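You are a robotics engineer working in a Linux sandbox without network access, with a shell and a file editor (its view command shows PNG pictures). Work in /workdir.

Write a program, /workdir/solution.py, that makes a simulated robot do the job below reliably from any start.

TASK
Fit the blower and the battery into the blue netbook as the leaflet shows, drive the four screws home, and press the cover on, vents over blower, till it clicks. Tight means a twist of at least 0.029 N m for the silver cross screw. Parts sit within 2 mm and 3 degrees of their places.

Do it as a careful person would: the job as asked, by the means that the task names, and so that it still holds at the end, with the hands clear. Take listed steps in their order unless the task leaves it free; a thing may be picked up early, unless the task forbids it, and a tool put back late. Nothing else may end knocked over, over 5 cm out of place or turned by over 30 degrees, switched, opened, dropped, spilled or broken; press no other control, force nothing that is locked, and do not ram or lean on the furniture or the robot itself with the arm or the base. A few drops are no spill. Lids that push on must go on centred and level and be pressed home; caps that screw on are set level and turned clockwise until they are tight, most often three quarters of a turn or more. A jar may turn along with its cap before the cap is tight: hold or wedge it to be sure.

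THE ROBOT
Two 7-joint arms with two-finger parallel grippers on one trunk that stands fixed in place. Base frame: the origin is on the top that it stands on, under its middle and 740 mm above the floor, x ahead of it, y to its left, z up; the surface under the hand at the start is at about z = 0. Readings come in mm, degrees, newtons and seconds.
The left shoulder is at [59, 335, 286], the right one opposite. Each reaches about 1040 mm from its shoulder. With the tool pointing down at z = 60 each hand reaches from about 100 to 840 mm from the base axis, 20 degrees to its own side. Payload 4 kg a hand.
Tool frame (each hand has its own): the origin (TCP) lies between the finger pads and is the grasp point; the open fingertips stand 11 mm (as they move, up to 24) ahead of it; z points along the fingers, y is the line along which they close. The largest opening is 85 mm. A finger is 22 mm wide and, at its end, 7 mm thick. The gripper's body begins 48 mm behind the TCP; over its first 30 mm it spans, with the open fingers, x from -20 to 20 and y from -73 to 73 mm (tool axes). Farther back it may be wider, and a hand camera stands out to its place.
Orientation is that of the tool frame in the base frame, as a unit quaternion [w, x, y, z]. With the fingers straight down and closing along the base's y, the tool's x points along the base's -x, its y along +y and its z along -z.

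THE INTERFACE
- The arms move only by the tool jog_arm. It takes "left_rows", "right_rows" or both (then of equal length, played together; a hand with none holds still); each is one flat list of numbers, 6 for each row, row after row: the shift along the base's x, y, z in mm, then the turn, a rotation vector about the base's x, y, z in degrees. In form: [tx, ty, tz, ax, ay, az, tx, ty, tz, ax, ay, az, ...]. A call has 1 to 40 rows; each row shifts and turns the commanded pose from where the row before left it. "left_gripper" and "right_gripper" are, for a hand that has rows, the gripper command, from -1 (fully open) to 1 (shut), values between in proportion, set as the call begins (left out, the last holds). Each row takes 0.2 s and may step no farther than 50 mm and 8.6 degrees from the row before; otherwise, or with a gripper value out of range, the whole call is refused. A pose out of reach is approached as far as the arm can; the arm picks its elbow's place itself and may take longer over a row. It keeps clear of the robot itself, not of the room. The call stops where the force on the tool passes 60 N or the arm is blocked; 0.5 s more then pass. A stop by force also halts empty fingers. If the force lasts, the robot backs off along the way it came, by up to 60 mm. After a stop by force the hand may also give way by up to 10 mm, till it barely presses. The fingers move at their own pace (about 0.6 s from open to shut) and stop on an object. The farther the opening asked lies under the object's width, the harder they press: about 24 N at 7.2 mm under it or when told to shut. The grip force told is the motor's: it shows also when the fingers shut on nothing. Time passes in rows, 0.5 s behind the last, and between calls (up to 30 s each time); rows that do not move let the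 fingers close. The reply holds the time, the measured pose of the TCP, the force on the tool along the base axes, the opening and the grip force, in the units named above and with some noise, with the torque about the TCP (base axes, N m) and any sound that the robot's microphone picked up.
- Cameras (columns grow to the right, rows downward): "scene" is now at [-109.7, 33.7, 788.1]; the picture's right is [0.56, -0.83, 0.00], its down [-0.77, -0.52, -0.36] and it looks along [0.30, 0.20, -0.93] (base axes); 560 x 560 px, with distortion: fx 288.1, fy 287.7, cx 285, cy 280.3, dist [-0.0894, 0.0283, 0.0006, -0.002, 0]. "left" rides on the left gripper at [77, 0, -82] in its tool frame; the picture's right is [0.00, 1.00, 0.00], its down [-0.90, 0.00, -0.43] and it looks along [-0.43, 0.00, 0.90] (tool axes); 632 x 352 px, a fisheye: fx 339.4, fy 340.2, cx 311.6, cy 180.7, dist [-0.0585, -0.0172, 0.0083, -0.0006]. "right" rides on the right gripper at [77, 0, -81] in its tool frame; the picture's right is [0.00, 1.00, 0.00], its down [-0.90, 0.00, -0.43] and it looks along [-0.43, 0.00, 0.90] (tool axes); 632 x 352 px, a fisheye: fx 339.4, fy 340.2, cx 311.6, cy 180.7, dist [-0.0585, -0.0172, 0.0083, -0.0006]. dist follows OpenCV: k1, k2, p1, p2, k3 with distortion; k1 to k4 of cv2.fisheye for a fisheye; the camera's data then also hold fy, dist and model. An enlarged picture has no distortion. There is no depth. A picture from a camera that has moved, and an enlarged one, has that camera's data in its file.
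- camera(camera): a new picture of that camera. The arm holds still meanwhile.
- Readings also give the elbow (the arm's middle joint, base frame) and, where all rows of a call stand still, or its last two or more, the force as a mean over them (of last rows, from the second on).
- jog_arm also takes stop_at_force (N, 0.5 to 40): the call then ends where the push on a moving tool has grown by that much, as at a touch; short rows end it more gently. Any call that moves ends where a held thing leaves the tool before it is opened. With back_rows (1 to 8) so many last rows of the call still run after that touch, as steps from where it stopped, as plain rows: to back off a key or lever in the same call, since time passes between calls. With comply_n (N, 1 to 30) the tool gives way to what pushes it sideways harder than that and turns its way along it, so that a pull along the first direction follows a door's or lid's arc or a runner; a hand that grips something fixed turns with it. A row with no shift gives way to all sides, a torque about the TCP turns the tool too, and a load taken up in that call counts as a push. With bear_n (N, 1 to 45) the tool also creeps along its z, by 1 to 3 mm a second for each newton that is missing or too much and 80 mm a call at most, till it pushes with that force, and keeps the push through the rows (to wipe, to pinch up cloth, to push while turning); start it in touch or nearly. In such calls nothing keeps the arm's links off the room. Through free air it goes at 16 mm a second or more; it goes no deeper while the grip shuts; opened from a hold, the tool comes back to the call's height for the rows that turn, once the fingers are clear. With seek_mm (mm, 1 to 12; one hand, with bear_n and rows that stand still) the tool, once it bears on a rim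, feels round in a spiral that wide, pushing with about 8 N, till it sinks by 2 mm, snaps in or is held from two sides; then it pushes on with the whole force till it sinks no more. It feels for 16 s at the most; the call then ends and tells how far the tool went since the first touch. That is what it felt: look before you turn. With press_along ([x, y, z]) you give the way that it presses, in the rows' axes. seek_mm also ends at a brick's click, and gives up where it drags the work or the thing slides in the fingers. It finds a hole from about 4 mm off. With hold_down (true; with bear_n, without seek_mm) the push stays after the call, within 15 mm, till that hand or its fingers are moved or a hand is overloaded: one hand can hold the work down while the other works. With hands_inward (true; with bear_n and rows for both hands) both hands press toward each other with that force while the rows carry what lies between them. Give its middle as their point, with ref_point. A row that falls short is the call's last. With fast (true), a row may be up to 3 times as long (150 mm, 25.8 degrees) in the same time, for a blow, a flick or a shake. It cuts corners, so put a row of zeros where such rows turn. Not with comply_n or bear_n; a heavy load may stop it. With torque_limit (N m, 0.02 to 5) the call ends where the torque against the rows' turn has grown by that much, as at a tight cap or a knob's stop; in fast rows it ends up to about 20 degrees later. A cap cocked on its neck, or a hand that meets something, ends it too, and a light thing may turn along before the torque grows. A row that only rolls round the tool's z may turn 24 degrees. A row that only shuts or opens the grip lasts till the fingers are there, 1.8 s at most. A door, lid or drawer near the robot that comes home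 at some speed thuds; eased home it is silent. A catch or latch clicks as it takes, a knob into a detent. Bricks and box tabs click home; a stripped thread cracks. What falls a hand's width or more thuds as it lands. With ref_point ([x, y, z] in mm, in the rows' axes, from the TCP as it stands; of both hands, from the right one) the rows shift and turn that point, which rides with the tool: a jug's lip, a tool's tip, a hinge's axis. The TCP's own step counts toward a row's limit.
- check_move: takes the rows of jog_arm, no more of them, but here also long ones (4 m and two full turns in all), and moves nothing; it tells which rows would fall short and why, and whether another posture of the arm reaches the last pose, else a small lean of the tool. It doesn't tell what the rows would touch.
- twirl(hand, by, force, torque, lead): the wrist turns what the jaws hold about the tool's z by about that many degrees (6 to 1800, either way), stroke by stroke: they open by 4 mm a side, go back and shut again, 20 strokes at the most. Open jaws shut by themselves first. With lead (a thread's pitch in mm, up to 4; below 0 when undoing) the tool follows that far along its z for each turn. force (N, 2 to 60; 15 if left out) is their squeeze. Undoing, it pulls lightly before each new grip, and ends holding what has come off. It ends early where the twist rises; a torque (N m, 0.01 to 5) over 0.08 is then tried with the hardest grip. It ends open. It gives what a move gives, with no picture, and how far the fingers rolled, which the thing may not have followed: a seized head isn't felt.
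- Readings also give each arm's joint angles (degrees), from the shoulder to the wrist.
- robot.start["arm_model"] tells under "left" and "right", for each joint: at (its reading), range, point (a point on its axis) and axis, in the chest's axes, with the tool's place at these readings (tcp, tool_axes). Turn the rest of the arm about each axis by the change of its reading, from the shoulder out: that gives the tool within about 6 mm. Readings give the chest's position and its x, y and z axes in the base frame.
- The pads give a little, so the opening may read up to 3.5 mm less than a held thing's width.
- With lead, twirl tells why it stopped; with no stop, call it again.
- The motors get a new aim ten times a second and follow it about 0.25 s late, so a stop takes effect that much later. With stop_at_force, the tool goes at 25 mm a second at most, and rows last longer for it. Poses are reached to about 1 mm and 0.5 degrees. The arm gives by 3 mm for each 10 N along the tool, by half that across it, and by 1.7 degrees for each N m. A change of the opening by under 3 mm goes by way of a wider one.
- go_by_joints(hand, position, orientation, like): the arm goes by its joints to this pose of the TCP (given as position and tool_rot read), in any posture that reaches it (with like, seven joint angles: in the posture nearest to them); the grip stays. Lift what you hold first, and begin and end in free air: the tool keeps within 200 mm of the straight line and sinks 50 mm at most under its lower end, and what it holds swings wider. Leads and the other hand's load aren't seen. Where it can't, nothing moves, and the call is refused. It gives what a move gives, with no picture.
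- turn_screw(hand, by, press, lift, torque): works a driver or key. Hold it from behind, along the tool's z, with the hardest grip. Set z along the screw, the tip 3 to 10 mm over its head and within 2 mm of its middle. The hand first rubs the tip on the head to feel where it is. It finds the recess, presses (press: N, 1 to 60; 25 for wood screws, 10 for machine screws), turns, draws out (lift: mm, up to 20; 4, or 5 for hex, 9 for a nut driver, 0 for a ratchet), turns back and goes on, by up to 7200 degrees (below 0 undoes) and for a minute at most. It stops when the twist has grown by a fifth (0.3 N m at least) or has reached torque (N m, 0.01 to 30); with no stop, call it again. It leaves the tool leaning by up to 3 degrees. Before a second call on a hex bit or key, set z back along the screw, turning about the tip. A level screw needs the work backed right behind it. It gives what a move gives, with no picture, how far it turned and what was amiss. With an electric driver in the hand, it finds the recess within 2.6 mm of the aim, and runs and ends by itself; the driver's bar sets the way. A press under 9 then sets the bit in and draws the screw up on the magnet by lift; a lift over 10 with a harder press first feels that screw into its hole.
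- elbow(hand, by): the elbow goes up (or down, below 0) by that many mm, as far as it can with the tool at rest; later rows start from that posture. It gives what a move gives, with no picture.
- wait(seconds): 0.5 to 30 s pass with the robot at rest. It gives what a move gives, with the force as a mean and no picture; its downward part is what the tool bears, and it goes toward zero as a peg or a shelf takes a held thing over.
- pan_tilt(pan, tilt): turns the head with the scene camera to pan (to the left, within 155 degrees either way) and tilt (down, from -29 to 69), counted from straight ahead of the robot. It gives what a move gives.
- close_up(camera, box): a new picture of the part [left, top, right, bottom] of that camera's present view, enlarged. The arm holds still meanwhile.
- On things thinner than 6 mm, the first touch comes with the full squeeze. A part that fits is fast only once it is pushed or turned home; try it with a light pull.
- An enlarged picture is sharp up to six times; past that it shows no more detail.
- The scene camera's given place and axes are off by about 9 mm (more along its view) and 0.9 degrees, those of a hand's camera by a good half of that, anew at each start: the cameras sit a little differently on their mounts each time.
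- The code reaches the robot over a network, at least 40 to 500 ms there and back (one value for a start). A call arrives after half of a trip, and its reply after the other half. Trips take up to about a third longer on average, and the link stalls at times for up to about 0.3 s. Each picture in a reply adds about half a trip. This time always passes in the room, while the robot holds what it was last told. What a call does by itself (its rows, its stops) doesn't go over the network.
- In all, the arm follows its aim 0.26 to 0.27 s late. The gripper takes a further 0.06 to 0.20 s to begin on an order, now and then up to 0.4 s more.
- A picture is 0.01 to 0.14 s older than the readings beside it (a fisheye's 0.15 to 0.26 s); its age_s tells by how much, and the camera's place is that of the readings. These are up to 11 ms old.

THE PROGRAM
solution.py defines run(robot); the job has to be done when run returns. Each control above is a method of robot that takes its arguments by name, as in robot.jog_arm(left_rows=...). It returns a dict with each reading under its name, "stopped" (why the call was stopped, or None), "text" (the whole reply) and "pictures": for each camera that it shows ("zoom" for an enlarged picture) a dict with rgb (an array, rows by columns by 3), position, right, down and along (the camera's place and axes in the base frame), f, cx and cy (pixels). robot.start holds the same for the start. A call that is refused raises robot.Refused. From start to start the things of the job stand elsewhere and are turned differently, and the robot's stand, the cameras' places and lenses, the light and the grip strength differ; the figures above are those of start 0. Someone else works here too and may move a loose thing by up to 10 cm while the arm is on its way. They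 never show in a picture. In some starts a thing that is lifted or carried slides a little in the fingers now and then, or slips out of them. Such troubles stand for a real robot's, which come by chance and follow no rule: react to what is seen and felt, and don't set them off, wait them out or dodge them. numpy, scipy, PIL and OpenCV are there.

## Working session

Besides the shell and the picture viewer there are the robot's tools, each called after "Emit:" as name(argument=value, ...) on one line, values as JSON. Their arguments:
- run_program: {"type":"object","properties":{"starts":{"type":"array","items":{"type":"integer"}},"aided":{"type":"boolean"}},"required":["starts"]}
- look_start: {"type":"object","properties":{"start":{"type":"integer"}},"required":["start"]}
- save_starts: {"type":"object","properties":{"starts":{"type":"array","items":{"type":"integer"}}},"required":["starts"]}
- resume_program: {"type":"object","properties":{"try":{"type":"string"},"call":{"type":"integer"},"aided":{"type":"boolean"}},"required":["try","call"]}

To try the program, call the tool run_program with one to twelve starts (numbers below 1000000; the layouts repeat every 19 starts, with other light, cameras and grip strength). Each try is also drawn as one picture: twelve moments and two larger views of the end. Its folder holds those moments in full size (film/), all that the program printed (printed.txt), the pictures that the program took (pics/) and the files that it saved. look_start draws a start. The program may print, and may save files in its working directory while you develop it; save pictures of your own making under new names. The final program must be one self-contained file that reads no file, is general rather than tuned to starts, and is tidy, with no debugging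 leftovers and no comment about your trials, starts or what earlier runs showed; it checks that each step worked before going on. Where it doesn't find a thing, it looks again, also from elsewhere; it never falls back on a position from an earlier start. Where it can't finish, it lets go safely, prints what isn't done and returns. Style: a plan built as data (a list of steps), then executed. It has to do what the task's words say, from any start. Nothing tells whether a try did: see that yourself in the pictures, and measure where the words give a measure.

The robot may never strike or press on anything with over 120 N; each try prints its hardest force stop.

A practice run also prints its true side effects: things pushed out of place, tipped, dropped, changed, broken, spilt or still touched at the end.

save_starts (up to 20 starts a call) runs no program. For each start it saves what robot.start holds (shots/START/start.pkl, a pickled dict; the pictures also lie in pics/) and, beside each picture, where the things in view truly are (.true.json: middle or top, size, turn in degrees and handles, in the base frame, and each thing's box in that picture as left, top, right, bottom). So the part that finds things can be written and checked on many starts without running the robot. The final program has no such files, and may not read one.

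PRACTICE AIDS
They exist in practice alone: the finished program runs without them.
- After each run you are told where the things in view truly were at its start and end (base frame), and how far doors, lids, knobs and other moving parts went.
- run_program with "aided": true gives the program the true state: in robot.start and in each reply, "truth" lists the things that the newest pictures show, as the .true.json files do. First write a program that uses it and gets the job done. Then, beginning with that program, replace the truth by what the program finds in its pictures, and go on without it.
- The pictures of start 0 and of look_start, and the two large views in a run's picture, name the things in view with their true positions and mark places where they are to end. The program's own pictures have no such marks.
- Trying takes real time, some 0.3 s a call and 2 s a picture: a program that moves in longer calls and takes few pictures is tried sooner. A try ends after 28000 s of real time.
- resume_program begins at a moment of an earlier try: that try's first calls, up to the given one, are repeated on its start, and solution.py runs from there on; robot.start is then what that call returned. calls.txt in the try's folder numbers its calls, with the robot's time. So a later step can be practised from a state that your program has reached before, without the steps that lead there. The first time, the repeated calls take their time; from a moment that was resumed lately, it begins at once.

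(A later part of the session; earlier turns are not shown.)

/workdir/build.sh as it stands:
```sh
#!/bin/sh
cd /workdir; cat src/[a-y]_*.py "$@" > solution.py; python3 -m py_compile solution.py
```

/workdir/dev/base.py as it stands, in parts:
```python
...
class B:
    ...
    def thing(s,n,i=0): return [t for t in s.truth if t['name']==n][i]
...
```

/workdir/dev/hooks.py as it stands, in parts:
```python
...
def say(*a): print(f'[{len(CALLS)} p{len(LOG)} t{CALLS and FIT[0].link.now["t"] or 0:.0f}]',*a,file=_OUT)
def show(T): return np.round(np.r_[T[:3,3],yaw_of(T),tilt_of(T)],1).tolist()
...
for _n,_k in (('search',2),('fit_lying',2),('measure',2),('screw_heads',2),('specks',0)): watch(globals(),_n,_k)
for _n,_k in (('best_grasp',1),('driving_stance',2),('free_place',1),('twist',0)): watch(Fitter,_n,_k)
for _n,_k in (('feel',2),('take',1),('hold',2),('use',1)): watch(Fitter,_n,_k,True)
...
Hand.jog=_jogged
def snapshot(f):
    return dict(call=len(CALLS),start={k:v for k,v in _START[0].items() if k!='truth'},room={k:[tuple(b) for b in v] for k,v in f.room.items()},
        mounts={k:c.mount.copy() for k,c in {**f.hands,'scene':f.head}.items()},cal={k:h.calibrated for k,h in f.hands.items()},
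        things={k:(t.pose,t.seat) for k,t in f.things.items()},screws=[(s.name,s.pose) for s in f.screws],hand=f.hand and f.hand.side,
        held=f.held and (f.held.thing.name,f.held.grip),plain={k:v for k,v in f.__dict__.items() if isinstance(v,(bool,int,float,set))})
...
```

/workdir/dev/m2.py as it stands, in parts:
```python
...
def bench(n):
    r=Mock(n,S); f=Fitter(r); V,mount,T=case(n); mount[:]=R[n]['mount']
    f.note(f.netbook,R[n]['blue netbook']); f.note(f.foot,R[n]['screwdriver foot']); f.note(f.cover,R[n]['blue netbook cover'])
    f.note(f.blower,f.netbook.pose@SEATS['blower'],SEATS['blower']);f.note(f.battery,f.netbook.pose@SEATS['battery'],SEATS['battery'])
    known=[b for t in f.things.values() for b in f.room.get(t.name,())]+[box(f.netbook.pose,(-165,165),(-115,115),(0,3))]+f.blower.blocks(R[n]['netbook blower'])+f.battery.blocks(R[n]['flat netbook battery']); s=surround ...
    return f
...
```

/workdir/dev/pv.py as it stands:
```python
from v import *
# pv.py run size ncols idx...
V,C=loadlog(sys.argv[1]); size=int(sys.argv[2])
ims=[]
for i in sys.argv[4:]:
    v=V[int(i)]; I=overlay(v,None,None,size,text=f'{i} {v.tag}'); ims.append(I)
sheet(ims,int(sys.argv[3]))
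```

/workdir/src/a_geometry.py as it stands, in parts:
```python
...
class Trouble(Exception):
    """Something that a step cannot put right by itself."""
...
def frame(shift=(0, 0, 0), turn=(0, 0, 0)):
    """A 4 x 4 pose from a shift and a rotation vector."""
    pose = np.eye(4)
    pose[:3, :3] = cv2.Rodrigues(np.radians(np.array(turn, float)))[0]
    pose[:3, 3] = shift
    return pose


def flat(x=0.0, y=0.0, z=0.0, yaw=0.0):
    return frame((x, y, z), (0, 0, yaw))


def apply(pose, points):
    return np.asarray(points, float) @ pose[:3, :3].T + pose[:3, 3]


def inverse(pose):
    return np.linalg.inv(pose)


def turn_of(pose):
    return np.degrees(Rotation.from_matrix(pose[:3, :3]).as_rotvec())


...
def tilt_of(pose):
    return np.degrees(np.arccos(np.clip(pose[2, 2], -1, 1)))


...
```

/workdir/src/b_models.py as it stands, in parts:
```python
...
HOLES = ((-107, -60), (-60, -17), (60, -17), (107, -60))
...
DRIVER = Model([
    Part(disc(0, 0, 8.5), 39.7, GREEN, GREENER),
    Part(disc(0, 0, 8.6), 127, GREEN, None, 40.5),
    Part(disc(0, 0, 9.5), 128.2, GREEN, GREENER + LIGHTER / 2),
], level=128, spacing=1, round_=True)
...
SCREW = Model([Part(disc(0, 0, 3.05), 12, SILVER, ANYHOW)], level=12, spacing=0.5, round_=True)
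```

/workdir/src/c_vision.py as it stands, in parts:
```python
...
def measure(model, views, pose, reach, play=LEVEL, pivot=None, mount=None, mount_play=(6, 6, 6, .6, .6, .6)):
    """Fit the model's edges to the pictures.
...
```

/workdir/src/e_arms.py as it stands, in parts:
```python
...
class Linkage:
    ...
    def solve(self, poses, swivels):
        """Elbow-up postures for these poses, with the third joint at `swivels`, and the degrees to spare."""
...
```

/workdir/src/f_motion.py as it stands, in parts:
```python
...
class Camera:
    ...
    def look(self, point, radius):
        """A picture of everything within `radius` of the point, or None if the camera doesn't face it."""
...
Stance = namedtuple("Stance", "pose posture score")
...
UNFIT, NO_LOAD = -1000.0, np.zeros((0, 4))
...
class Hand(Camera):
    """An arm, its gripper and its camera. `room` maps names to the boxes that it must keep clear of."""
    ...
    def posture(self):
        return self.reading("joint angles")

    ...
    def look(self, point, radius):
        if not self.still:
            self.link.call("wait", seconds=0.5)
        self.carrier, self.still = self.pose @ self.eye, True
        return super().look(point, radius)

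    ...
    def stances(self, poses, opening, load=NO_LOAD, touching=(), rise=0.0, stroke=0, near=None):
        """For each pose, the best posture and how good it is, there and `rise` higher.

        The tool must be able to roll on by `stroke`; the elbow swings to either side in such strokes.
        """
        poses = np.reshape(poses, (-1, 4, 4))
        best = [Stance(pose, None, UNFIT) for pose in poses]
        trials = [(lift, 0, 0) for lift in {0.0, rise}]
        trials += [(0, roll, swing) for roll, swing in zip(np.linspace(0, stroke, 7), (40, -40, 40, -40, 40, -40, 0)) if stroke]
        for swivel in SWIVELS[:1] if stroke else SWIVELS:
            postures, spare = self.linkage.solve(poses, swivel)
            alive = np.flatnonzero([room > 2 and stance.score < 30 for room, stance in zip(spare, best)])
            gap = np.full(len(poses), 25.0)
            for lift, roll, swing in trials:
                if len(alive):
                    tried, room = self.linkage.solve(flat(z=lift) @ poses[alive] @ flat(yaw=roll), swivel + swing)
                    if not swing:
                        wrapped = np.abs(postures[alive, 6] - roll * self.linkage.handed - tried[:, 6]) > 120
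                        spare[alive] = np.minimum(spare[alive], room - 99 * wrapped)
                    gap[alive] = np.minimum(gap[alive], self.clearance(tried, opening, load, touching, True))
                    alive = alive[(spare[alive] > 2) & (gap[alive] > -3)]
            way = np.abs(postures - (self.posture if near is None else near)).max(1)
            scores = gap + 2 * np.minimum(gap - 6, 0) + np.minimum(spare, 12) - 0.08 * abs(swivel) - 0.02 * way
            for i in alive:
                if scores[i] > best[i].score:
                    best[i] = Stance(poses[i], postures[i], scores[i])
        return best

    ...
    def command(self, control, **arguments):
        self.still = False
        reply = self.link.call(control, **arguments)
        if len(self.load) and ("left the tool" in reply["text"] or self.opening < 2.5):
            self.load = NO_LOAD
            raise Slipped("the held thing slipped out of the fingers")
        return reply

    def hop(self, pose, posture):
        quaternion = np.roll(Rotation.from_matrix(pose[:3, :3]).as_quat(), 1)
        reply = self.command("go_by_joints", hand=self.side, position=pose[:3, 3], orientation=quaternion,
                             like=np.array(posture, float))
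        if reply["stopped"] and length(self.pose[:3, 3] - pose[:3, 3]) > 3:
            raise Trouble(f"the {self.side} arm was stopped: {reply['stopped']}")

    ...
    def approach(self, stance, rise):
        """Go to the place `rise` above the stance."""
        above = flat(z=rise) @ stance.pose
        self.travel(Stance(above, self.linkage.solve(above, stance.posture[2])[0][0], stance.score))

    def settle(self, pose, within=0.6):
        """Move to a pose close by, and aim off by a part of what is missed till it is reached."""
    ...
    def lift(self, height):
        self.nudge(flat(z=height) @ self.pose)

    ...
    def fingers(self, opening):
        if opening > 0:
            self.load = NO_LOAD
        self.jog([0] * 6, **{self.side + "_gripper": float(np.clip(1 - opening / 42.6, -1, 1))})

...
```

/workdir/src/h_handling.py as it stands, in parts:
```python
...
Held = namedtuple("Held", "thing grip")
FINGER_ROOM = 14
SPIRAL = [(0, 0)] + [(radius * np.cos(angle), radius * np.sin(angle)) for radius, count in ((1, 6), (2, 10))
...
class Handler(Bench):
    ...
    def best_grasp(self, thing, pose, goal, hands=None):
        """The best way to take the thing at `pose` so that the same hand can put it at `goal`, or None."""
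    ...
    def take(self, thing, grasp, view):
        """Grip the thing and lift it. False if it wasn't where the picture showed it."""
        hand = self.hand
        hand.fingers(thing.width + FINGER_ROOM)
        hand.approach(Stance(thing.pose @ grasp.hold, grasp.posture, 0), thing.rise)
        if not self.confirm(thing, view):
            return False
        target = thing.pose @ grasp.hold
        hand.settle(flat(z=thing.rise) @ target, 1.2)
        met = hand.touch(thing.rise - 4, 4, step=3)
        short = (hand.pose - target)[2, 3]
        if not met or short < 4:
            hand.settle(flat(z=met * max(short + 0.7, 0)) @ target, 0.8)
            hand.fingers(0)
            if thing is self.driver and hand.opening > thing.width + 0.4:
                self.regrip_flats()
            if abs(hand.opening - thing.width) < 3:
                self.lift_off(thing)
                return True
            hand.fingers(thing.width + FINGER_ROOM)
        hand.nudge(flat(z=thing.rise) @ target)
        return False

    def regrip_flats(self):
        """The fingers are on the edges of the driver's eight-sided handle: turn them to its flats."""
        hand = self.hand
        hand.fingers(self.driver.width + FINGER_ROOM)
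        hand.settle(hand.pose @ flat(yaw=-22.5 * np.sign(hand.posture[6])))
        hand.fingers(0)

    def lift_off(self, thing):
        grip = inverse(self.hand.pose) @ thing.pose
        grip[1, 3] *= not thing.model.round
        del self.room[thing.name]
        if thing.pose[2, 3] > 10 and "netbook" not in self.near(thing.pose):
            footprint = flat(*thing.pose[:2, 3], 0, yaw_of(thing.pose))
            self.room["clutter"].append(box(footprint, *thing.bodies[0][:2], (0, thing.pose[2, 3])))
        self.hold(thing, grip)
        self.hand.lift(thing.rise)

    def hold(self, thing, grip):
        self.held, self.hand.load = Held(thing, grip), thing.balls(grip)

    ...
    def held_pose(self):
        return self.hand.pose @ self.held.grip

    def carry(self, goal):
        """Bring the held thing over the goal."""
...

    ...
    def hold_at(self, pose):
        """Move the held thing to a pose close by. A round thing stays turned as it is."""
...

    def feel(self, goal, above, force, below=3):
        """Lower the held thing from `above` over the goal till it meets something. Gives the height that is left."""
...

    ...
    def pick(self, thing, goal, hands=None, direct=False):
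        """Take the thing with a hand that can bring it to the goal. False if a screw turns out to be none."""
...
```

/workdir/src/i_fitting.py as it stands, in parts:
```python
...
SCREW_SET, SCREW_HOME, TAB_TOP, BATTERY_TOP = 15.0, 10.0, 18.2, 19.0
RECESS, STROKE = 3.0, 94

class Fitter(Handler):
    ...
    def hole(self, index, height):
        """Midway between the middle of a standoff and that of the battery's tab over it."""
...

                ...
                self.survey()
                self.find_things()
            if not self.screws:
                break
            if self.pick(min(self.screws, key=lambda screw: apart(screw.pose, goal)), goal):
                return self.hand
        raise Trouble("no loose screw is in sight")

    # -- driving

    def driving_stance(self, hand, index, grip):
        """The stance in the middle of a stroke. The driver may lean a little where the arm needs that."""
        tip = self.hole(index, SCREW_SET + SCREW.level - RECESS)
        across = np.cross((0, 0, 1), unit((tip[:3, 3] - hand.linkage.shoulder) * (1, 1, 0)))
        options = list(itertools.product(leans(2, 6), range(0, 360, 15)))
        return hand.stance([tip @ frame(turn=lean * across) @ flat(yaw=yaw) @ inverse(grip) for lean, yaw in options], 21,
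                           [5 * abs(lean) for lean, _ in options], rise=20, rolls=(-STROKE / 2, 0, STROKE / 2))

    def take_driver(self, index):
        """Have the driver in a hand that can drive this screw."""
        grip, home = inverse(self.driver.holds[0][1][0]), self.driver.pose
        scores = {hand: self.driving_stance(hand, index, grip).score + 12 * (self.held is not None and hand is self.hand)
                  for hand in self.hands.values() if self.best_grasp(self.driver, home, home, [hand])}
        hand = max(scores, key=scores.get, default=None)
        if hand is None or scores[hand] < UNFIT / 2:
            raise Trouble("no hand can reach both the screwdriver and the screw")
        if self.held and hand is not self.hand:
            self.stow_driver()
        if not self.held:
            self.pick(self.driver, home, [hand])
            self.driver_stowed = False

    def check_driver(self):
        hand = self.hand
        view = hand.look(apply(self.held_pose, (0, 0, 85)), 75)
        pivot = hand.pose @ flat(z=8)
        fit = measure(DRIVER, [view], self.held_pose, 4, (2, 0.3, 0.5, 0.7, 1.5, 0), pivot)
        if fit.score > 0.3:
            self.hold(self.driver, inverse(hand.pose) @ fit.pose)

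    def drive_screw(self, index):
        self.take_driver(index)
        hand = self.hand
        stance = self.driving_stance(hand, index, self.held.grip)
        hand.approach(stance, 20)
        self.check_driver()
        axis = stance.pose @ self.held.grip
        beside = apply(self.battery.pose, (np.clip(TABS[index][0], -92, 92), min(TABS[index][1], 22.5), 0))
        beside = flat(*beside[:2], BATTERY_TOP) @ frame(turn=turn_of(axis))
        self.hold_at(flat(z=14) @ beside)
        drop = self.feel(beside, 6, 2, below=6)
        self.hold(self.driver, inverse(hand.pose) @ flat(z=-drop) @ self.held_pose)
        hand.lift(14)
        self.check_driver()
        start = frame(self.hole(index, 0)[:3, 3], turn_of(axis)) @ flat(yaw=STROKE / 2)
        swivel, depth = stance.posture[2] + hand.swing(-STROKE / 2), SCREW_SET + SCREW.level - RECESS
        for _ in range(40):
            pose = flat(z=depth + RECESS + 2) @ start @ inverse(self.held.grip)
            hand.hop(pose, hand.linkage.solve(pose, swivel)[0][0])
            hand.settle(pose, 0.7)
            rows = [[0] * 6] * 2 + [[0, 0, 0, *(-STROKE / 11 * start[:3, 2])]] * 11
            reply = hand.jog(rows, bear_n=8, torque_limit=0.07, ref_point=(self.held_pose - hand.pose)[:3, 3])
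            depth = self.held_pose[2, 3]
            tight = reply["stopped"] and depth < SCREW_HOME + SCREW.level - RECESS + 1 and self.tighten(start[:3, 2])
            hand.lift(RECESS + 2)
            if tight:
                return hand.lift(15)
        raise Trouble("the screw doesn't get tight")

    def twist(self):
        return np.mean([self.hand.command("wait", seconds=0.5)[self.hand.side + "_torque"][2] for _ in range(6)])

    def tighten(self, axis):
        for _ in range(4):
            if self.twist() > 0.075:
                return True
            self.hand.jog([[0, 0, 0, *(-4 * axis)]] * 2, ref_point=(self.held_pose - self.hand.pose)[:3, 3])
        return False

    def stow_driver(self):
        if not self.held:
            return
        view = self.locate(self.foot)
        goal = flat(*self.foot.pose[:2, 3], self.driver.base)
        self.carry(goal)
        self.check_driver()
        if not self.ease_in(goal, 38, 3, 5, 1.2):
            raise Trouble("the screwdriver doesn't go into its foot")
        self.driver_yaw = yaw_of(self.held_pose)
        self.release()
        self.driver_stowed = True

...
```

```bash
cd /workdir; sed -i 's/postures\[alive, 6\] - roll \* self.linkage.handed - tried/postures[alive, 6] + roll * self.linkage.signs[6] - tried/' src/f_motion.py
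python3 - <<'EOF'
p='src/i_fitting.py'; s=open(p).read()
a=s.index("    # -- driving"); b=s.index("    def stow_driver")
s=s[:a]+'''    # -- driving

    def driving_stance(self, hand, index, grip):
        """The stance at the start of a stroke. The driver leans a little where the arm needs that."""
        tip, best = self.hole(index, SCREW_HOME + SCREW.level), Stance(None, None, UNFIT)
        for lean in LEANS:
            if best.score > 28 - 4 * lean:
                break
            options = itertools.product(range(0, 360, 30 if lean else 360), range(0, 360, 15))
            stance = hand.stance([tip @ flat(yaw=way) @ frame(turn=(lean, 0, 0)) @ flat(yaw=yaw) @ inverse(grip)
                                  for way, yaw in options], self.driver.width, 4 * lean, rise=20, stroke=STROKE)
            best = max(best, stance, key=lambda stance: stance.score)
        return best

    def take_driver(self, index):
        """Have the driver in a hand that can drive this screw."""
        grip, home = inverse(self.driver.holds[0][1][0]), self.driver.pose
        scores = {hand: self.driving_stance(hand, index, grip).score + 12 * (self.held is not None and hand is self.hand)
                  for hand in self.hands.values() if self.best_grasp(self.driver, home, home, [hand])}
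        hand = max(scores, key=scores.get, default=None)
        if hand is None or scores[hand] < UNFIT / 2:
            raise Trouble("no hand can reach both the screwdriver and the screw")
        if self.held and hand is not self.hand:
            self.stow_driver()
        if not self.held:
            self.pick(self.driver, home, [hand])
            self.driver_stowed = False

    def check_driver(self, view, slide=3.0):
        """Measure how the driver sits in the fingers, if it may have slid along them by `slide`."""
        hand = self.hand
        pivot = hand.pose @ flat(z=8)
        fit = measure(DRIVER, [view], self.held_pose, 4, (1, 0.3, slide, 0.5, 1, 0), pivot)
        if fit.score > 0.3:
            self.hold(self.driver, inverse(hand.pose) @ fit.pose)

    def drive_screw(self, index):
        self.take_driver(index)
        hand = self.hand
        stance = self.driving_stance(hand, index, self.held.grip)
        hand.approach(stance, 20)
        axis = frame(turn=turn_of(stance.pose @ self.held.grip))
        self.check_driver(hand.look(apply(self.held_pose, (0, 0, 85)), 75))
        floor = flat(*apply(self.netbook.pose, (0.78 * HOLES[index][0], -5, FLOOR))) @ axis
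        self.hold_at(flat(z=30) @ floor)
        drop = self.feel(floor, 6, 2, below=6)
        self.hold(self.driver, inverse(hand.pose) @ flat(z=-drop) @ self.held_pose)
        hand.lift(30)
        hand.look(apply(self.held_pose, (0, 0, 18)), 22)
        self.check_driver(hand.look(apply(self.held_pose, (0, 0, 85)), 75), 0.2)
        for _ in range(8):
            start = self.hole(index, SCREW_SET + SCREW.level + 4) @ axis
            pose = flat(z=6) @ start @ inverse(self.held.grip)
            hand.hop(pose, hand.linkage.solve(pose, 0)[0][0])
            hand.look(apply(self.held_pose, (0, 0, 10)), 22)
            self.hold_at(start)
            reply = hand.command("turn_screw", hand=hand.side, by=1440, press=10, lift=4, torque=0.07)
            tight = "twist" in (reply["stopped"] or "") and self.held_pose[2, 3] < SCREW_HOME + SCREW.level - RECESS + 1
            hand.lift(SCREW_SET + SCREW.level + 10 - self.held_pose[2, 3])
            if tight:
                return hand.look(apply(self.hole(index, 20), (0, 0, 0)), 22)
        raise Trouble("the screw doesn't get tight")

'''+s[b:]
s=s.replace("RECESS, STROKE = 3.0, 94","FLOOR, RECESS, STROKE, LEANS = 10.0, 3.0, 190, (0, 2, 4, 6, 8)")
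s=s.replace("""        self.carry(goal)
        self.check_driver()
""","""        self.carry(goal)
        self.check_driver(self.hand.look(apply(self.held_pose, (0, 0, 85)), 75))
""")
open(p,'w').write(s)
p='src/h_handling.py'; s=open(p).read()
a=s.index("    def regrip_flats"); b=s.index("    def lift_off")
s=s[:a]+'''    def regrip_flats(self):
        """While the fingers are on the edges of the driver's eight-sided handle, turn them toward its flats."""
        hand, way = self.hand, -np.sign(self.hand.posture[6]) * self.hand.linkage.signs[6]
        for _ in range(3):
            if hand.opening < self.driver.width + 0.2:
                return
            off = 22.5 - np.degrees(np.arccos(min(hand.opening / HANDLE_CORNERS, 1)))
            hand.fingers(self.driver.width + FINGER_ROOM)
            hand.settle(hand.pose @ flat(yaw=way * max(off, 12)))
            hand.fingers(0)

'''+s[b:]
s=s.replace("""            if thing is self.driver and hand.opening > thing.width + 0.4:
""","""            if thing is self.driver:
""").replace("FINGER_ROOM = 14","FINGER_ROOM, HANDLE_CORNERS = 14, 22.85")
open(p,'w').write(s)
p='dev/hooks.py'; s=open(p).read()
s=s.replace(",('twist',0))",")")
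s=s.replace("def snapshot(f):","""_cmd=Hand.command
def _cmded(self,control,**a):
    r=_cmd(self,control,**a)
    if control=='turn_screw':
        h=FIT[0].held; say('  turn',a['by'],'->',r.get('turned'),r['stopped'],show(FIT[0].held_pose),self.posture.round().tolist(),'open',self.opening)
    return r
Hand.command=_cmded
def snapshot(f):""")
open(p,'w').write(s)
EOF
cat > dev/r.py <<'EOF'
RESUME=('030_start0',7); ONLY=(7,8,9,10,11,12,13)
_ds=Fitter.drive_screw
def _d(self,index):
    global LEANS
    LEANS=((0,),(5,),(8,),(0,))[index]
    try: _ds(self,index)
    except Trouble as e:
        say('failed',e)
        if isinstance(e,Slipped): raise
Fitter.drive_screw=_d
EOF
./build.sh dev/hooks.py dev/r.py; cd dev; cat > m3.py <<'EOF'
from m2 import *
for n in map(int,sys.argv[1:]):
    f=bench(n); grip=inverse(f.driver.holds[0][1][0]); del f.room['screwdriver']; out='%2d %s'%(n,f.netbook.pose[:2,3].round()); t=time.time()
    for i in range(4):
        for h in f.hands.values():
            s=f.driving_stance(h,i,grip)
            out+=' %s %3.0f(%s)'%(h.side[0],max(s.score,-99),'-' if s.posture is None else round(tilt_of(s.pose@grip)))
        out+=' |'
    print(out,round(time.time()-t),flush=True)
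EOF
python3 m3.py 0 2 4 5 6 7 11 15
```

```text
 0 [285. 200.] r  35(0) l  10(4) | r  36(0) l  36(0) | r  37(0) l  36(0) | r  36(0) l  36(0) | 0
 2 [235. 250.] r  -6(6) l -99(-) | r  35(0) l   6(6) | r  37(0) l  36(0) | r  36(0) l  35(0) | 0
 4 [235. 350.] r -99(-) l  13(4) | r   4(8) l  17(4) | r  35(0) l   8(6) | r   7(4) l  -3(8) | 1
 5 [235. 150.] r   3(6) l -99(-) | r  36(0) l  29(0) | r  36(0) l  36(0) | r  36(0) l  36(0) | 1
 6 [235. 300.] r -12(8) l -99(-) | r  31(0) l   7(6) | r  35(0) l  19(2) | r  25(0) l  17(4) | 0
 7 [285. 300.] r   4(8) l  19(2) | r  25(2) l  35(0) | r  36(0) l  36(0) | r  36(0) l  36(0) | 0
11 [235. 200.] r  -6(6) l -99(-) | r  35(0) l  12(4) | r  36(0) l  34(0) | r  36(0) l  34(0) | 1
15 [235. 450.] r -99(-) l  36(0) | r -99(-) l  36(0) | r  14(4) l  12(4) | r  -7(6) l -99(-) | 0
```

```bash
cd /workdir; python3 - <<'EOF'
p='src/h_handling.py'; s=open(p).read()
a=s.index("        for _ in range(3):\n            if hand.opening < self.driver.width + 0.2"); b=s.index("    def lift_off")
s=s[:a]+'''        for _ in range(3):
            before = hand.opening
            if before < self.driver.width + 0.2:
                return
            hand.fingers(self.driver.width + FINGER_ROOM)
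            hand.settle(hand.pose @ flat(yaw=way * (22.5 - np.degrees(np.arccos(min(before / HANDLE_CORNERS, 1))))))
            hand.fingers(0)
            way *= -1 if hand.opening > before + 0.3 else 1

'''+s[b:]
open(p,'w').write(s)
EOF
./build.sh dev/hooks.py dev/r.py
```

```text
(no output)
```

Emit:
resume_program(try="030_start0", call=328, aided=true)

```text
start 0: the program crashed; ended at 637 s after 0 calls; force stops 0; side effects: none; picture: runs/032_start0/film.png
truly, at the start (base frame, mm): netbook blower middle [326.0, -134.0, 4.0], turned -74.0 degrees; flat netbook battery middle [306.0, -5.0, 17.0], turned 3.0 degrees; silver cross screw middle [131.0, 125.0, 6.0], turned 73.0 degrees; silver cross screw middle [77.0, -204.0, 6.0], turned -126.0 degrees; silver cross screw middle [241.0, -81.0, 6.0], turned 109.0 degrees; silver cross screw middle [116.0, -67.0, 6.0], turned 140.0 degrees; blue netbook cover middle [177.0, 556.0, 23.0], turned 115.0 degrees; green cross screwdriver middle [488.0, -17.0, 70.0], turned -120.0 degrees; battery rest middle [306.0, -12.0, 6.0], turned 3.0 degrees; screwdriver foot middle [487.0, -17.0, 20.0], turned -120.0 degrees; blue netbook middle [285.0, 200.0, 13.0], turned -90.0 degrees; leaflet middle [579.0, 266.0, 133.0], turned -91.0 degrees; screw rail middle [200.0, -135.0, 9.0], turned -90.0 degrees
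truly, at the end (base frame, mm): netbook blower middle [329.0, 286.0, 14.0], turned -90.0 degrees; flat netbook battery middle [242.0, 202.0, 15.0], turned -90.0 degrees; silver cross screw middle [225.0, 308.0, 21.0], turned 74.0 degrees; silver cross screw middle [225.0, 94.0, 21.0], turned -126.0 degrees; silver cross screw middle [268.0, 261.0, 21.0], turned -13.0 degrees; silver cross screw middle [268.0, 141.0, 21.0], turned 136.0 degrees; blue netbook cover middle [177.0, 556.0, 23.0], turned 115.0 degrees; battery rest middle [306.0, -12.0, 6.0], turned 3.0 degrees; blue netbook middle [285.0, 201.0, 13.0], turned -90.0 degrees; screw rail middle [200.0, -135.0, 9.0], turned -90.0 degrees; green cross screwdriver middle [488.0, -17.0, 70.0], turned -120.0 degrees; screwdriver foot middle [487.0, -17.0, 20.0], turned -120.0 degrees; new case fan middle [220.0, -300.0, 5.0], turned -90.0 degrees; leaflet middle [579.0, 266.0, 133.0], turned -91.0 degrees
Traceback (most recent call last):
  File "solution.py", line 1777, in run
    try: _run(robot)
         ~~~~^^^^^^^
  File "solution.py", line 1669, in run
    step.action(*step.arguments)
    ~~~~~~~~~~~^^^^^^^^^^^^^^^^^
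  File "solution.py", line 1767, in action
    try: return step.action(*a)
                ~~~~~~~~~~~^^^^
  File "solution.py", line 1786, in _d
    try: _ds(self,index)
         ~~~^^^^^^^^^^^^
  File "solution.py", line 1599, in drive_screw
    self.take_driver(index)
    ~~~~~~~~~~~~~~~~^^^^^^^
  File "solution.py", line 1579, in take_driver
    scores = {hand: self.driving_stance(hand, index, grip).score + 12 * (self.held is not None and hand is self.hand)
                    ~~~~~~~~~~~~~~~~~~~^^^^^^^^^^^^^^^^^^^
  File "solution.py", line 1721, in g
    if not quiet: say(' ',name,*[brief(x) for x in b[:args]],'->',brief(r))
                                                                  ~~~~~^^^
  File "solution.py", line 1704, in brief
    if isinstance(x,Stance): return f'Stance({show(x.pose@inverse(DOWN))} {None if x.posture is None else x.posture.round().tolist()} {x.score:.0f})'
                                                   ~~~~~~^~~~~~~~~~~~~~
ValueError: matmul: Input operand 0 does not have enough dimensions (has 0, gufunc core with signature (n?,k),(k,m?)->(n?,m?) requires 1)
```

```bash
cd /workdir; sed -i "s/    if isinstance(x,Stance): return/    if isinstance(x,Stance) and x.posture is None: return 'Stance(None)'\n    if isinstance(x,Stance): return/" dev/hooks.py; ./build.sh dev/hooks.py dev/r.py
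```

```text
(no output)
```

Emit:
resume_program(try="030_start0", call=328, aided=true)

```text
start 0: the program crashed; ended at 2211 s after 216 calls; force stops 0; side effects: nb driver is still touched; picture: runs/033_start0/film.png
truly, at the start (base frame, mm): netbook blower middle [326.0, -134.0, 4.0], turned -74.0 degrees; flat netbook battery middle [306.0, -5.0, 17.0], turned 3.0 degrees; silver cross screw middle [131.0, 125.0, 6.0], turned 73.0 degrees; silver cross screw middle [77.0, -204.0, 6.0], turned -126.0 degrees; silver cross screw middle [241.0, -81.0, 6.0], turned 109.0 degrees; silver cross screw middle [116.0, -67.0, 6.0], turned 140.0 degrees; blue netbook cover middle [177.0, 556.0, 23.0], turned 115.0 degrees; green cross screwdriver middle [488.0, -17.0, 70.0], turned -120.0 degrees; battery rest middle [306.0, -12.0, 6.0], turned 3.0 degrees; screwdriver foot middle [487.0, -17.0, 20.0], turned -120.0 degrees; blue netbook middle [285.0, 200.0, 13.0], turned -90.0 degrees; leaflet middle [579.0, 266.0, 133.0], turned -91.0 degrees; screw rail middle [200.0, -135.0, 9.0], turned -90.0 degrees
truly, at the end (base frame, mm): netbook blower middle [328.0, 288.0, 14.0], turned -90.0 degrees; flat netbook battery middle [241.0, 204.0, 15.0], turned -91.0 degrees; silver cross screw middle [225.0, 311.0, 17.0], turned -163.0 degrees; silver cross screw middle [223.0, 97.0, 21.0], turned -126.0 degrees; silver cross screw middle [268.0, 264.0, 18.0], turned 177.0 degrees; silver cross screw middle [267.0, 144.0, 21.0], turned 141.0 degrees; blue netbook cover middle [177.0, 556.0, 23.0], turned 115.0 degrees; green cross screwdriver middle [228.0, 69.0, 102.0], turned -114.0 degrees; battery rest middle [306.0, -12.0, 6.0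], turned 3.0 degrees; blue netbook middle [284.0, 203.0, 13.0], turned -91.0 degrees; screw rail middle [200.0, -135.0, 9.0], turned -90.0 degrees; screwdriver foot middle [488.0, -16.0, 20.0], turned -120.0 degrees; leaflet middle [579.0, 266.0, 133.0], turned -91.0 degrees; new case fan middle [220.0, -300.0, 5.0], turned -90.0 degrees
Traceback (most recent call last):
  File "solution.py", line 1778, in run
    try: _run(robot)
         ~~~~^^^^^^^
  File "solution.py", line 1669, in run
    step.action(*step.arguments)
    ~~~~~~~~~~~^^^^^^^^^^^^^^^^^
  File "solution.py", line 1768, in action
    try: return step.action(*a)
                ~~~~~~~~~~~^^^^
  File "solution.py", line 1628, in stow_driver
    view = self.locate(self.foot)
  File "solution.py", line 1235, in locate
    before, view = thing.pose, self.view_of(thing, 25)
                               ~~~~~~~~~~~~^^^^^^^^^^^
  File "solution.py", line 1228, in view_of
    self.hand.face(thing.middle, np.clip(2 * radius - 50, least, 430), slant)
    ~~~~~~~~~~~~~~^^^^^^^^^^^^^^^^^^^^^^^^^^^^^^^^^^^^^^^^^^^^^^^^^^^^^^^^^^^
  File "solution.py", line 1010, in face
    self.travel(stance)
    ~~~~~~~~~~~^^^^^^^^
  File "solution.py", line 947, in travel
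    self.hop(self.linkage.forward(posture)[2][0], posture)
    ~~~~~~~~^^^^^^^^^^^^^^^^^^^^^^^^^^^^^^^^^^^^^^^^^^^^^^
  File "solution.py", line 933, in hop
    reply = self.command("go_by_joints", hand=self.side, position=pose[:3, 3], orientation=quaternion,
  File "solution.py", line 1739, in _cmded
    r=_cmd(self,control,**a)
  File "solution.py", line 925, in command
    reply = self.link.call(control, **arguments)
  File "solution.py", line 1690, in _called
    t=_time.time(); r=_call(self,control,**a); w=WALL.setdefault(control,[0,0]); w[0]+=1; w[1]+=_time.time()-t
                      ~~~~~^^^^^^^^^^^^^^^^^^
  File "solution.py", line 735, in call
    raise Trouble(f"{control} was refused: {refusal}") from None
<run_path>.Trouble: go_by_joints was refused: it found no way there; nothing moved
```

```bash
cd /workdir; cut -c1-200 runs/033_start0/trace.txt
```

```text
[0 p0 t0] STEP 7 drive the screw in hole 1 home
[0 p0 t0]   best_grasp screwdriver -> Grasp(right [0.0, 0.0, 106.0, -90.0, 0.0] [36.0, 41.0, 0.0, 85.0, -0.0, 54.0, 54.0] -4)
[0 p0 t0]   driving_stance right 0 -> Stance([225.2, 307.5, 128.0, -75.0, 0.0] [75.0, 57.0, 0.0, 47.0, -0.0, 76.0, 30.0] 36)
[0 p0 t0]   best_grasp screwdriver -> Grasp(left [0.0, 0.0, 106.0, -90.0, 0.0] [39.0, 43.0, 0.0, 80.0, 0.0, 57.0, -129.0] -14)
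[0 p0 t0]   driving_stance left 0 -> Stance(None)
[0 p0 t0]   best_grasp screwdriver -> Grasp(right [0.0, 0.0, 106.0, -90.0, 0.0] [36.0, 41.0, 0.0, 85.0, -0.0, 54.0, 54.0] -4)
[0 p0 t0]   use right -> right
[3 p1 t641]   search FOOT [p0] -> Fit([487.4, -16.1, 0.0, 0.2, 0.0] 0.90 0.87)
[3 p1 t641]   best_grasp screwdriver -> Grasp(right [0.0, 0.0, 106.0, -90.0, 0.0] [36.0, 41.0, 0.0, 85.0, -0.0, 54.0, 54.0] 5)
[4 p1 t644]   jog {'right_gripper': 0.16666666666666674} [450.3, 21.1, 153.1, 135.0, 172.9] open 35.3 [0.4, -0.9, 0.1] [0.0, 0.02, 0.02] 
[9 p2 t651]   fit_lying FOOT [p0 p1] -> Fit([487.6, -16.1, 0.0, 3.5, 0.0] 0.85 1.00)
[9 p2 t651]   measure FOOT [p1] -> Fit([487.6, -16.1, 0.0, 3.5, 0.0] 0.76 1.00)
[12 p2 t659]   jog {'right_gripper': 1.0} [487.8, -16.1, 112.3, 89.8, 180.0] open 22.8 [0.1, 1.4, 1.1] [0.0, 0.04, -0.02] 
[13 p2 t660]   jog {'right_gripper': 0.16666666666666674} [487.8, -16.2, 112.2, 89.8, 180.0] open 35.0 [-0.8, 0.1, -0.8] [0.01, -0.01, 0.0] 
[15 p2 t664]   jog {'right_gripper': 1.0} [488.3, -15.7, 112.1, 71.2, 180.0] open 22.6 [0.2, -0.4, 0.2] [0.02, 0.02, 0.0] 
[16 p2 t665]   jog {'right_gripper': 0.16666666666666674} [488.2, -15.8, 112.0, 71.2, 180.0] open 35.3 [-0.6, 0.1, -0.5] [0.03, -0.02, 0.0] 
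[18 p2 t669]   jog {'right_gripper': 1.0} [488.2, -15.8, 112.1, 57.1, 180.0] open 21.5 [-0.3, -0.6, 0.8] [-0.02, -0.01, -0.02] 
[18 p2 t669]   hold screwdriver [-0.5, -0.0, 106.1, 57.1, 180.0] -> None
[19 p2 t670]   take screwdriver -> True
[19 p2 t670]   driving_stance right 0 -> Stance([224.9, 308.0, 128.1, -62.9, 0.0] [76.0, 57.0, 0.0, 47.0, -0.0, 76.0, 42.0] 36)
[23 p3 t676]   measure DRIVER [p2] -> Fit([225.2, 308.1, 41.6, 59.8, 0.2] 0.47 0.47)
[23 p3 t676]   hold screwdriver [-0.2, 0.3, 106.2, 57.1, 179.9] -> None
[26 p3 t684]   feel [280.3, 283.9, 10.0, 60.0, 0.0] 6 -> -0.04
[26 p3 t684]   hold screwdriver [-0.2, 0.3, 106.2, 57.1, 179.9] -> None
[30 p5 t687]   measure DRIVER [p4] -> Fit([281.9, 284.8, 39.8, 59.8, 0.5] 0.49 0.49)
[30 p5 t687]   hold screwdriver [-0.5, 0.3, 106.2, 57.1, 179.6] -> None
[35 p6 t765]   turn 1440 -> 221.0 None [224.3, 306.3, 27.9, -140.8, 0.6] [74.0, 57.0, -4.0, 47.0, 4.0, 76.0, -161.0] open 21.2
[42 p7 t835]   turn 1440 -> 706.0 None [224.6, 303.1, 25.8, -133.7, 1.2] [77.0, 58.0, 3.0, 44.0, -2.0, 79.0, -151.0] open 21.2
[50 p8 t916]   turn 1440 -> 0.0 the bit has found no recess [220.6, 301.7, 18.8, 147.0, 1.7] [57.0, 69.0, -64.0, 47.0, 55.0, 87.0, 107.0] open 21.2
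[58 p9 t983]   turn 1440 -> 556.0 None [225.4, 302.1, 24.7, -129.5, 2.0] [74.0, 59.0, -5.0, 42.0, 6.0, 81.0, -150.0] open 21.2
[64 p10 t1062]   turn 1440 -> 0.0 the bit has found no recess [220.5, 301.1, 18.8, 152.9, 2.4] [58.0, 69.0, -63.0, 44.0, 54.0, 88.0, 114.0] open 21.2
[72 p11 t1138]   turn 1440 -> 0.0 the bit has found no recess [220.0, 300.0, 19.0, 171.2, 2.4] [58.0, 70.0, -67.0, 43.0, 58.0, 91.0, 131.0] open 21.2
[80 p12 t1214]   turn 1440 -> 0.0 the bit has found no recess [219.9, 301.7, 18.7, 147.5, 2.6] [57.0, 70.0, -65.0, 44.0, 56.0, 89.0, 108.0] open 21.2
[88 p13 t1290]   turn 1440 -> 0.0 the bit has found no recess [221.1, 300.8, 18.9, 171.0, 2.5] [59.0, 71.0, -66.0, 42.0, 57.0, 91.0, 132.0] open 21.2
[89 p13 t1291] failed the screw doesn't get tight
[89 p13 t1291] STEP 8 drive the screw in hole 2 home
[89 p13 t1291]   best_grasp screwdriver -> Grasp(right [0.0, 0.0, 106.0, 0.0, 0.0] [36.0, 41.0, 0.0, 85.0, -0.0, 54.0, 144.0] 36)
[89 p13 t1291]   driving_stance right 1 -> Stance([268.2, 251.3, 127.6, -0.0, 5.0] [69.0, 47.0, 0.0, 68.0, -2.0, 60.0, 112.0] 16)
[89 p13 t1291]   best_grasp screwdriver -> Grasp(left [0.0, 0.0, 106.0, -90.0, 0.0] [39.0, 43.0, 0.0, 80.0, 0.0, 57.0, -129.0] 26)
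[89 p13 t1291]   driving_stance left 1 -> Stance([276.2, 255.9, 127.6, -134.9, 5.0] [20.0, 11.0, 0.0, 135.0, 1.0, 38.0, -66.0] 15)
[89 p13 t1291]   driving_stance right 1 -> Stance([268.3, 250.9, 127.8, -32.7, 5.2] [69.0, 47.0, 0.0, 69.0, -3.0, 60.0, 79.0] 16)
[95 p14 t1304]   measure DRIVER [p13] -> Fit([271.1, 259.0, 43.3, 89.8, 4.2] 0.49 0.47)
[95 p14 t1304]   hold screwdriver [-3.6, -0.2, 104.5, 57.1, 178.2] -> None
[100 p14 t1313]   feel [280.3, 247.2, 10.0, 90.0, 5.0] 6 -> 1.89
[100 p14 t1313]   hold screwdriver [-3.8, -0.3, 106.4, 57.1, 178.2] -> None
[104 p16 t1316]   measure DRIVER [p15] -> Fit([282.6, 246.7, 39.9, 89.7, 4.7] 0.42 0.58)
[104 p16 t1316]   hold screwdriver [-5.3, 0.3, 106.3, 57.2, 176.7] -> None
[109 p17 t1386]   turn 1440 -> 0.0 the bit has found no recess [268.4, 261.2, 23.8, 7.5, 7.0] [46.0, 53.0, -44.0, 71.0, 34.0, 60.0, -25.0] open 21.2
[115 p18 t1467]   turn 1440 -> 81.0 None [267.6, 259.0, 27.1, -158.7, 7.9] [69.0, 47.0, 2.0, 68.0, -6.0, 62.0, -167.0] open 21.2
[121 p19 t1548]   turn 1440 -> 0.0 the bit has found no recess [268.9, 262.8, 23.1, -0.6, 6.4] [49.0, 52.0, -40.0, 71.0, 31.0, 60.0, -32.0] open 21.2
[128 p20 t1630]   turn 1440 -> 71.0 None [267.5, 259.4, 25.0, -160.5, 8.0] [67.0, 48.0, 0.0, 66.0, -5.0, 63.0, -168.0] open 21.2
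[134 p21 t1698]   turn 1440 -> 796.0 None [266.8, 257.6, 24.5, -159.1, 6.7] [68.0, 49.0, 1.0, 63.0, -6.0, 66.0, -167.0] open 21.2
[140 p22 t1781]   turn 1440 -> 0.0 the bit has found no recess [273.0, 261.7, 18.7, -2.5, 7.3] [49.0, 50.0, -36.0, 74.0, 30.0, 55.0, -34.0] open 21.2
[147 p23 t1857]   turn 1440 -> 0.0 the bit has found no recess [272.9, 261.2, 19.2, -2.5, 7.8] [48.0, 50.0, -38.0, 75.0, 31.0, 55.0, -34.0] open 21.2
[155 p24 t1919]   turn 1440 -> 202.0 the bit has left its recess [264.9, 248.6, 9.1, -151.1, 6.7] [58.0, 51.0, -19.0, 66.0, 12.0, 64.0, -170.0] open 21.2
[156 p24 t1921] failed the screw doesn't get tight
[156 p24 t1921] STEP 9 drive the screw in hole 3 home
[156 p24 t1921]   best_grasp screwdriver -> Grasp(right [0.0, -0.0, 106.0, 60.0, 0.0] [36.0, 41.0, 0.0, 85.0, 0.0, 54.0, -156.0] 37)
[156 p24 t1921]   driving_stance right 2 -> Stance([255.4, 147.9, 127.0, -75.3, 8.0] [72.0, 39.0, 0.0, 86.0, 9.0, 57.0, 27.0] 1)
[156 p24 t1921]   best_grasp screwdriver -> Grasp(left [0.0, 0.0, 106.0, -90.0, 0.0] [39.0, 43.0, 0.0, 80.0, 0.0, 57.0, -129.0] 26)
[156 p24 t1921]   driving_stance left 2 -> Stance([280.9, 133.2, 127.0, -134.9, 8.0] [40.0, 20.0, 0.0, 122.0, -2.0, 46.0, -84.0] 3)
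[156 p24 t1921]   driving_stance right 2 -> Stance([280.9, 147.1, 127.5, -93.0, 6.9] [62.0, 42.0, 0.0, 80.0, -6.0, 62.0, 28.0] 1)
[161 p25 t1938]   measure DRIVER [p24] -> Fit([269.1, 136.6, 44.2, 29.7, 9.0] 0.42 0.50)
[161 p25 t1938]   hold screwdriver [-9.4, 0.6, 104.1, 57.2, 175.1] -> None
[166 p25 t1947]   feel [280.2, 153.6, 10.0, 30.0, 8.0] 6 -> 1.75
[166 p25 t1947]   hold screwdriver [-9.4, 0.8, 105.8, 57.2, 175.1] -> None
[170 p27 t1950]   measure DRIVER [p26] -> Fit([280.6, 153.2, 39.8, 29.8, 8.6] 0.41 0.54)
[170 p27 t1950]   hold screwdriver [-10.4, 0.2, 105.7, 57.2, 174.6] -> None
[177 p28 t2035]   turn 1440 -> 454.0 None [257.1, 127.5, 15.8, 176.6, 9.7] [67.0, 45.0, 14.0, 78.0, -18.0, 71.0, -174.0] open 21.2
[183 p29 t2115]   turn 1440 -> 0.0 the bit has found no recess [259.4, 130.8, 11.7, 133.8, 9.8] [24.0, 73.0, -86.0, 79.0, 58.0, 86.0, 89.0] open 21.2
[190 p30 t2145]   turn 1440 -> 0.0 the twist has grown [268.5, 143.4, -18.7, 18.4, 6.8] [58.0, 38.0, -2.0, 97.0, -11.0, 39.0, 23.0] open 21.2
[193 p31 t2148] STEP 10 drive the screw in hole 4 home
[193 p31 t2148]   best_grasp screwdriver -> Grasp(right [0.0, 0.0, 106.0, -90.0, 0.0] [36.0, 41.0, 0.0, 85.0, -0.0, 54.0, 54.0] 36)
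[193 p31 t2148]   driving_stance right 3 -> Stance([225.2, 93.5, 128.0, -75.0, 0.0] [69.0, 31.0, 0.0, 100.0, -0.0, 49.0, 36.0] 37)
[193 p31 t2148]   best_grasp screwdriver -> Grasp(left [0.0, 0.0, 106.0, -90.0, 0.0] [39.0, 43.0, 0.0, 80.0, 0.0, 57.0, -129.0] 26)
[193 p31 t2148]   driving_stance left 3 -> Stance([225.2, 93.5, 128.0, -150.0, 0.0] [55.0, 15.0, 0.0, 130.0, 0.0, 36.0, -85.0] 35)
[193 p31 t2148]   driving_stance right 3 -> Stance([224.9, 93.9, 128.3, -77.9, 5.4] [67.0, 29.0, 0.0, 105.0, -5.0, 42.0, 39.0] 37)
[198 p32 t2155]   measure DRIVER [p31] -> Fit([225.5, 93.7, 42.3, 44.8, 0.1] 0.06 0.54)
[202 p32 t2166]   feel [280.2, 117.0, 10.0, 45.0, 0.0] 6 -> -6.26
[202 p32 t2166]   hold screwdriver [-9.8, 0.2, 99.5, 57.2, 174.6] -> None
[206 p34 t2168]   measure DRIVER [p33] -> Fit([280.4, 116.9, 39.5, 44.8, 0.5] 0.10 0.48)
[213 p35 t2208]   turn 1440 -> 9.0 the bit has slid off the head [250.1, 116.4, -15.6, 2.7, 25.4] [43.0, 36.0, -32.0, 136.0, -44.0, -26.0, 43.0] open 21.2
[214 p35 t2210] failed go_by_joints was refused: it found no way there; nothing moved
[214 p35 t2210] STEP 11 put the screwdriver back
[214 p35 t2210] TROUBLE Trouble('go_by_joints was refused: it found no way there; nothing moved') at call < _called < command < _cmded < hop < travel < face < view_of < locate < stow_driver
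[214 p35 t2210] END wall 2162 cpu 6 {'go_by_joints': (117, 289), 'wait': (31, 35), 'close_up': (35, 55), 'jog_arm': (11, 22), 'turn_screw': (20, 1756)}
```

```bash
cd /workdir/dev; python3 pv.py 033_start0 400 4 3 5 6 7 8 9 10 12 14 16 17 21
```

```text
(no output)
```

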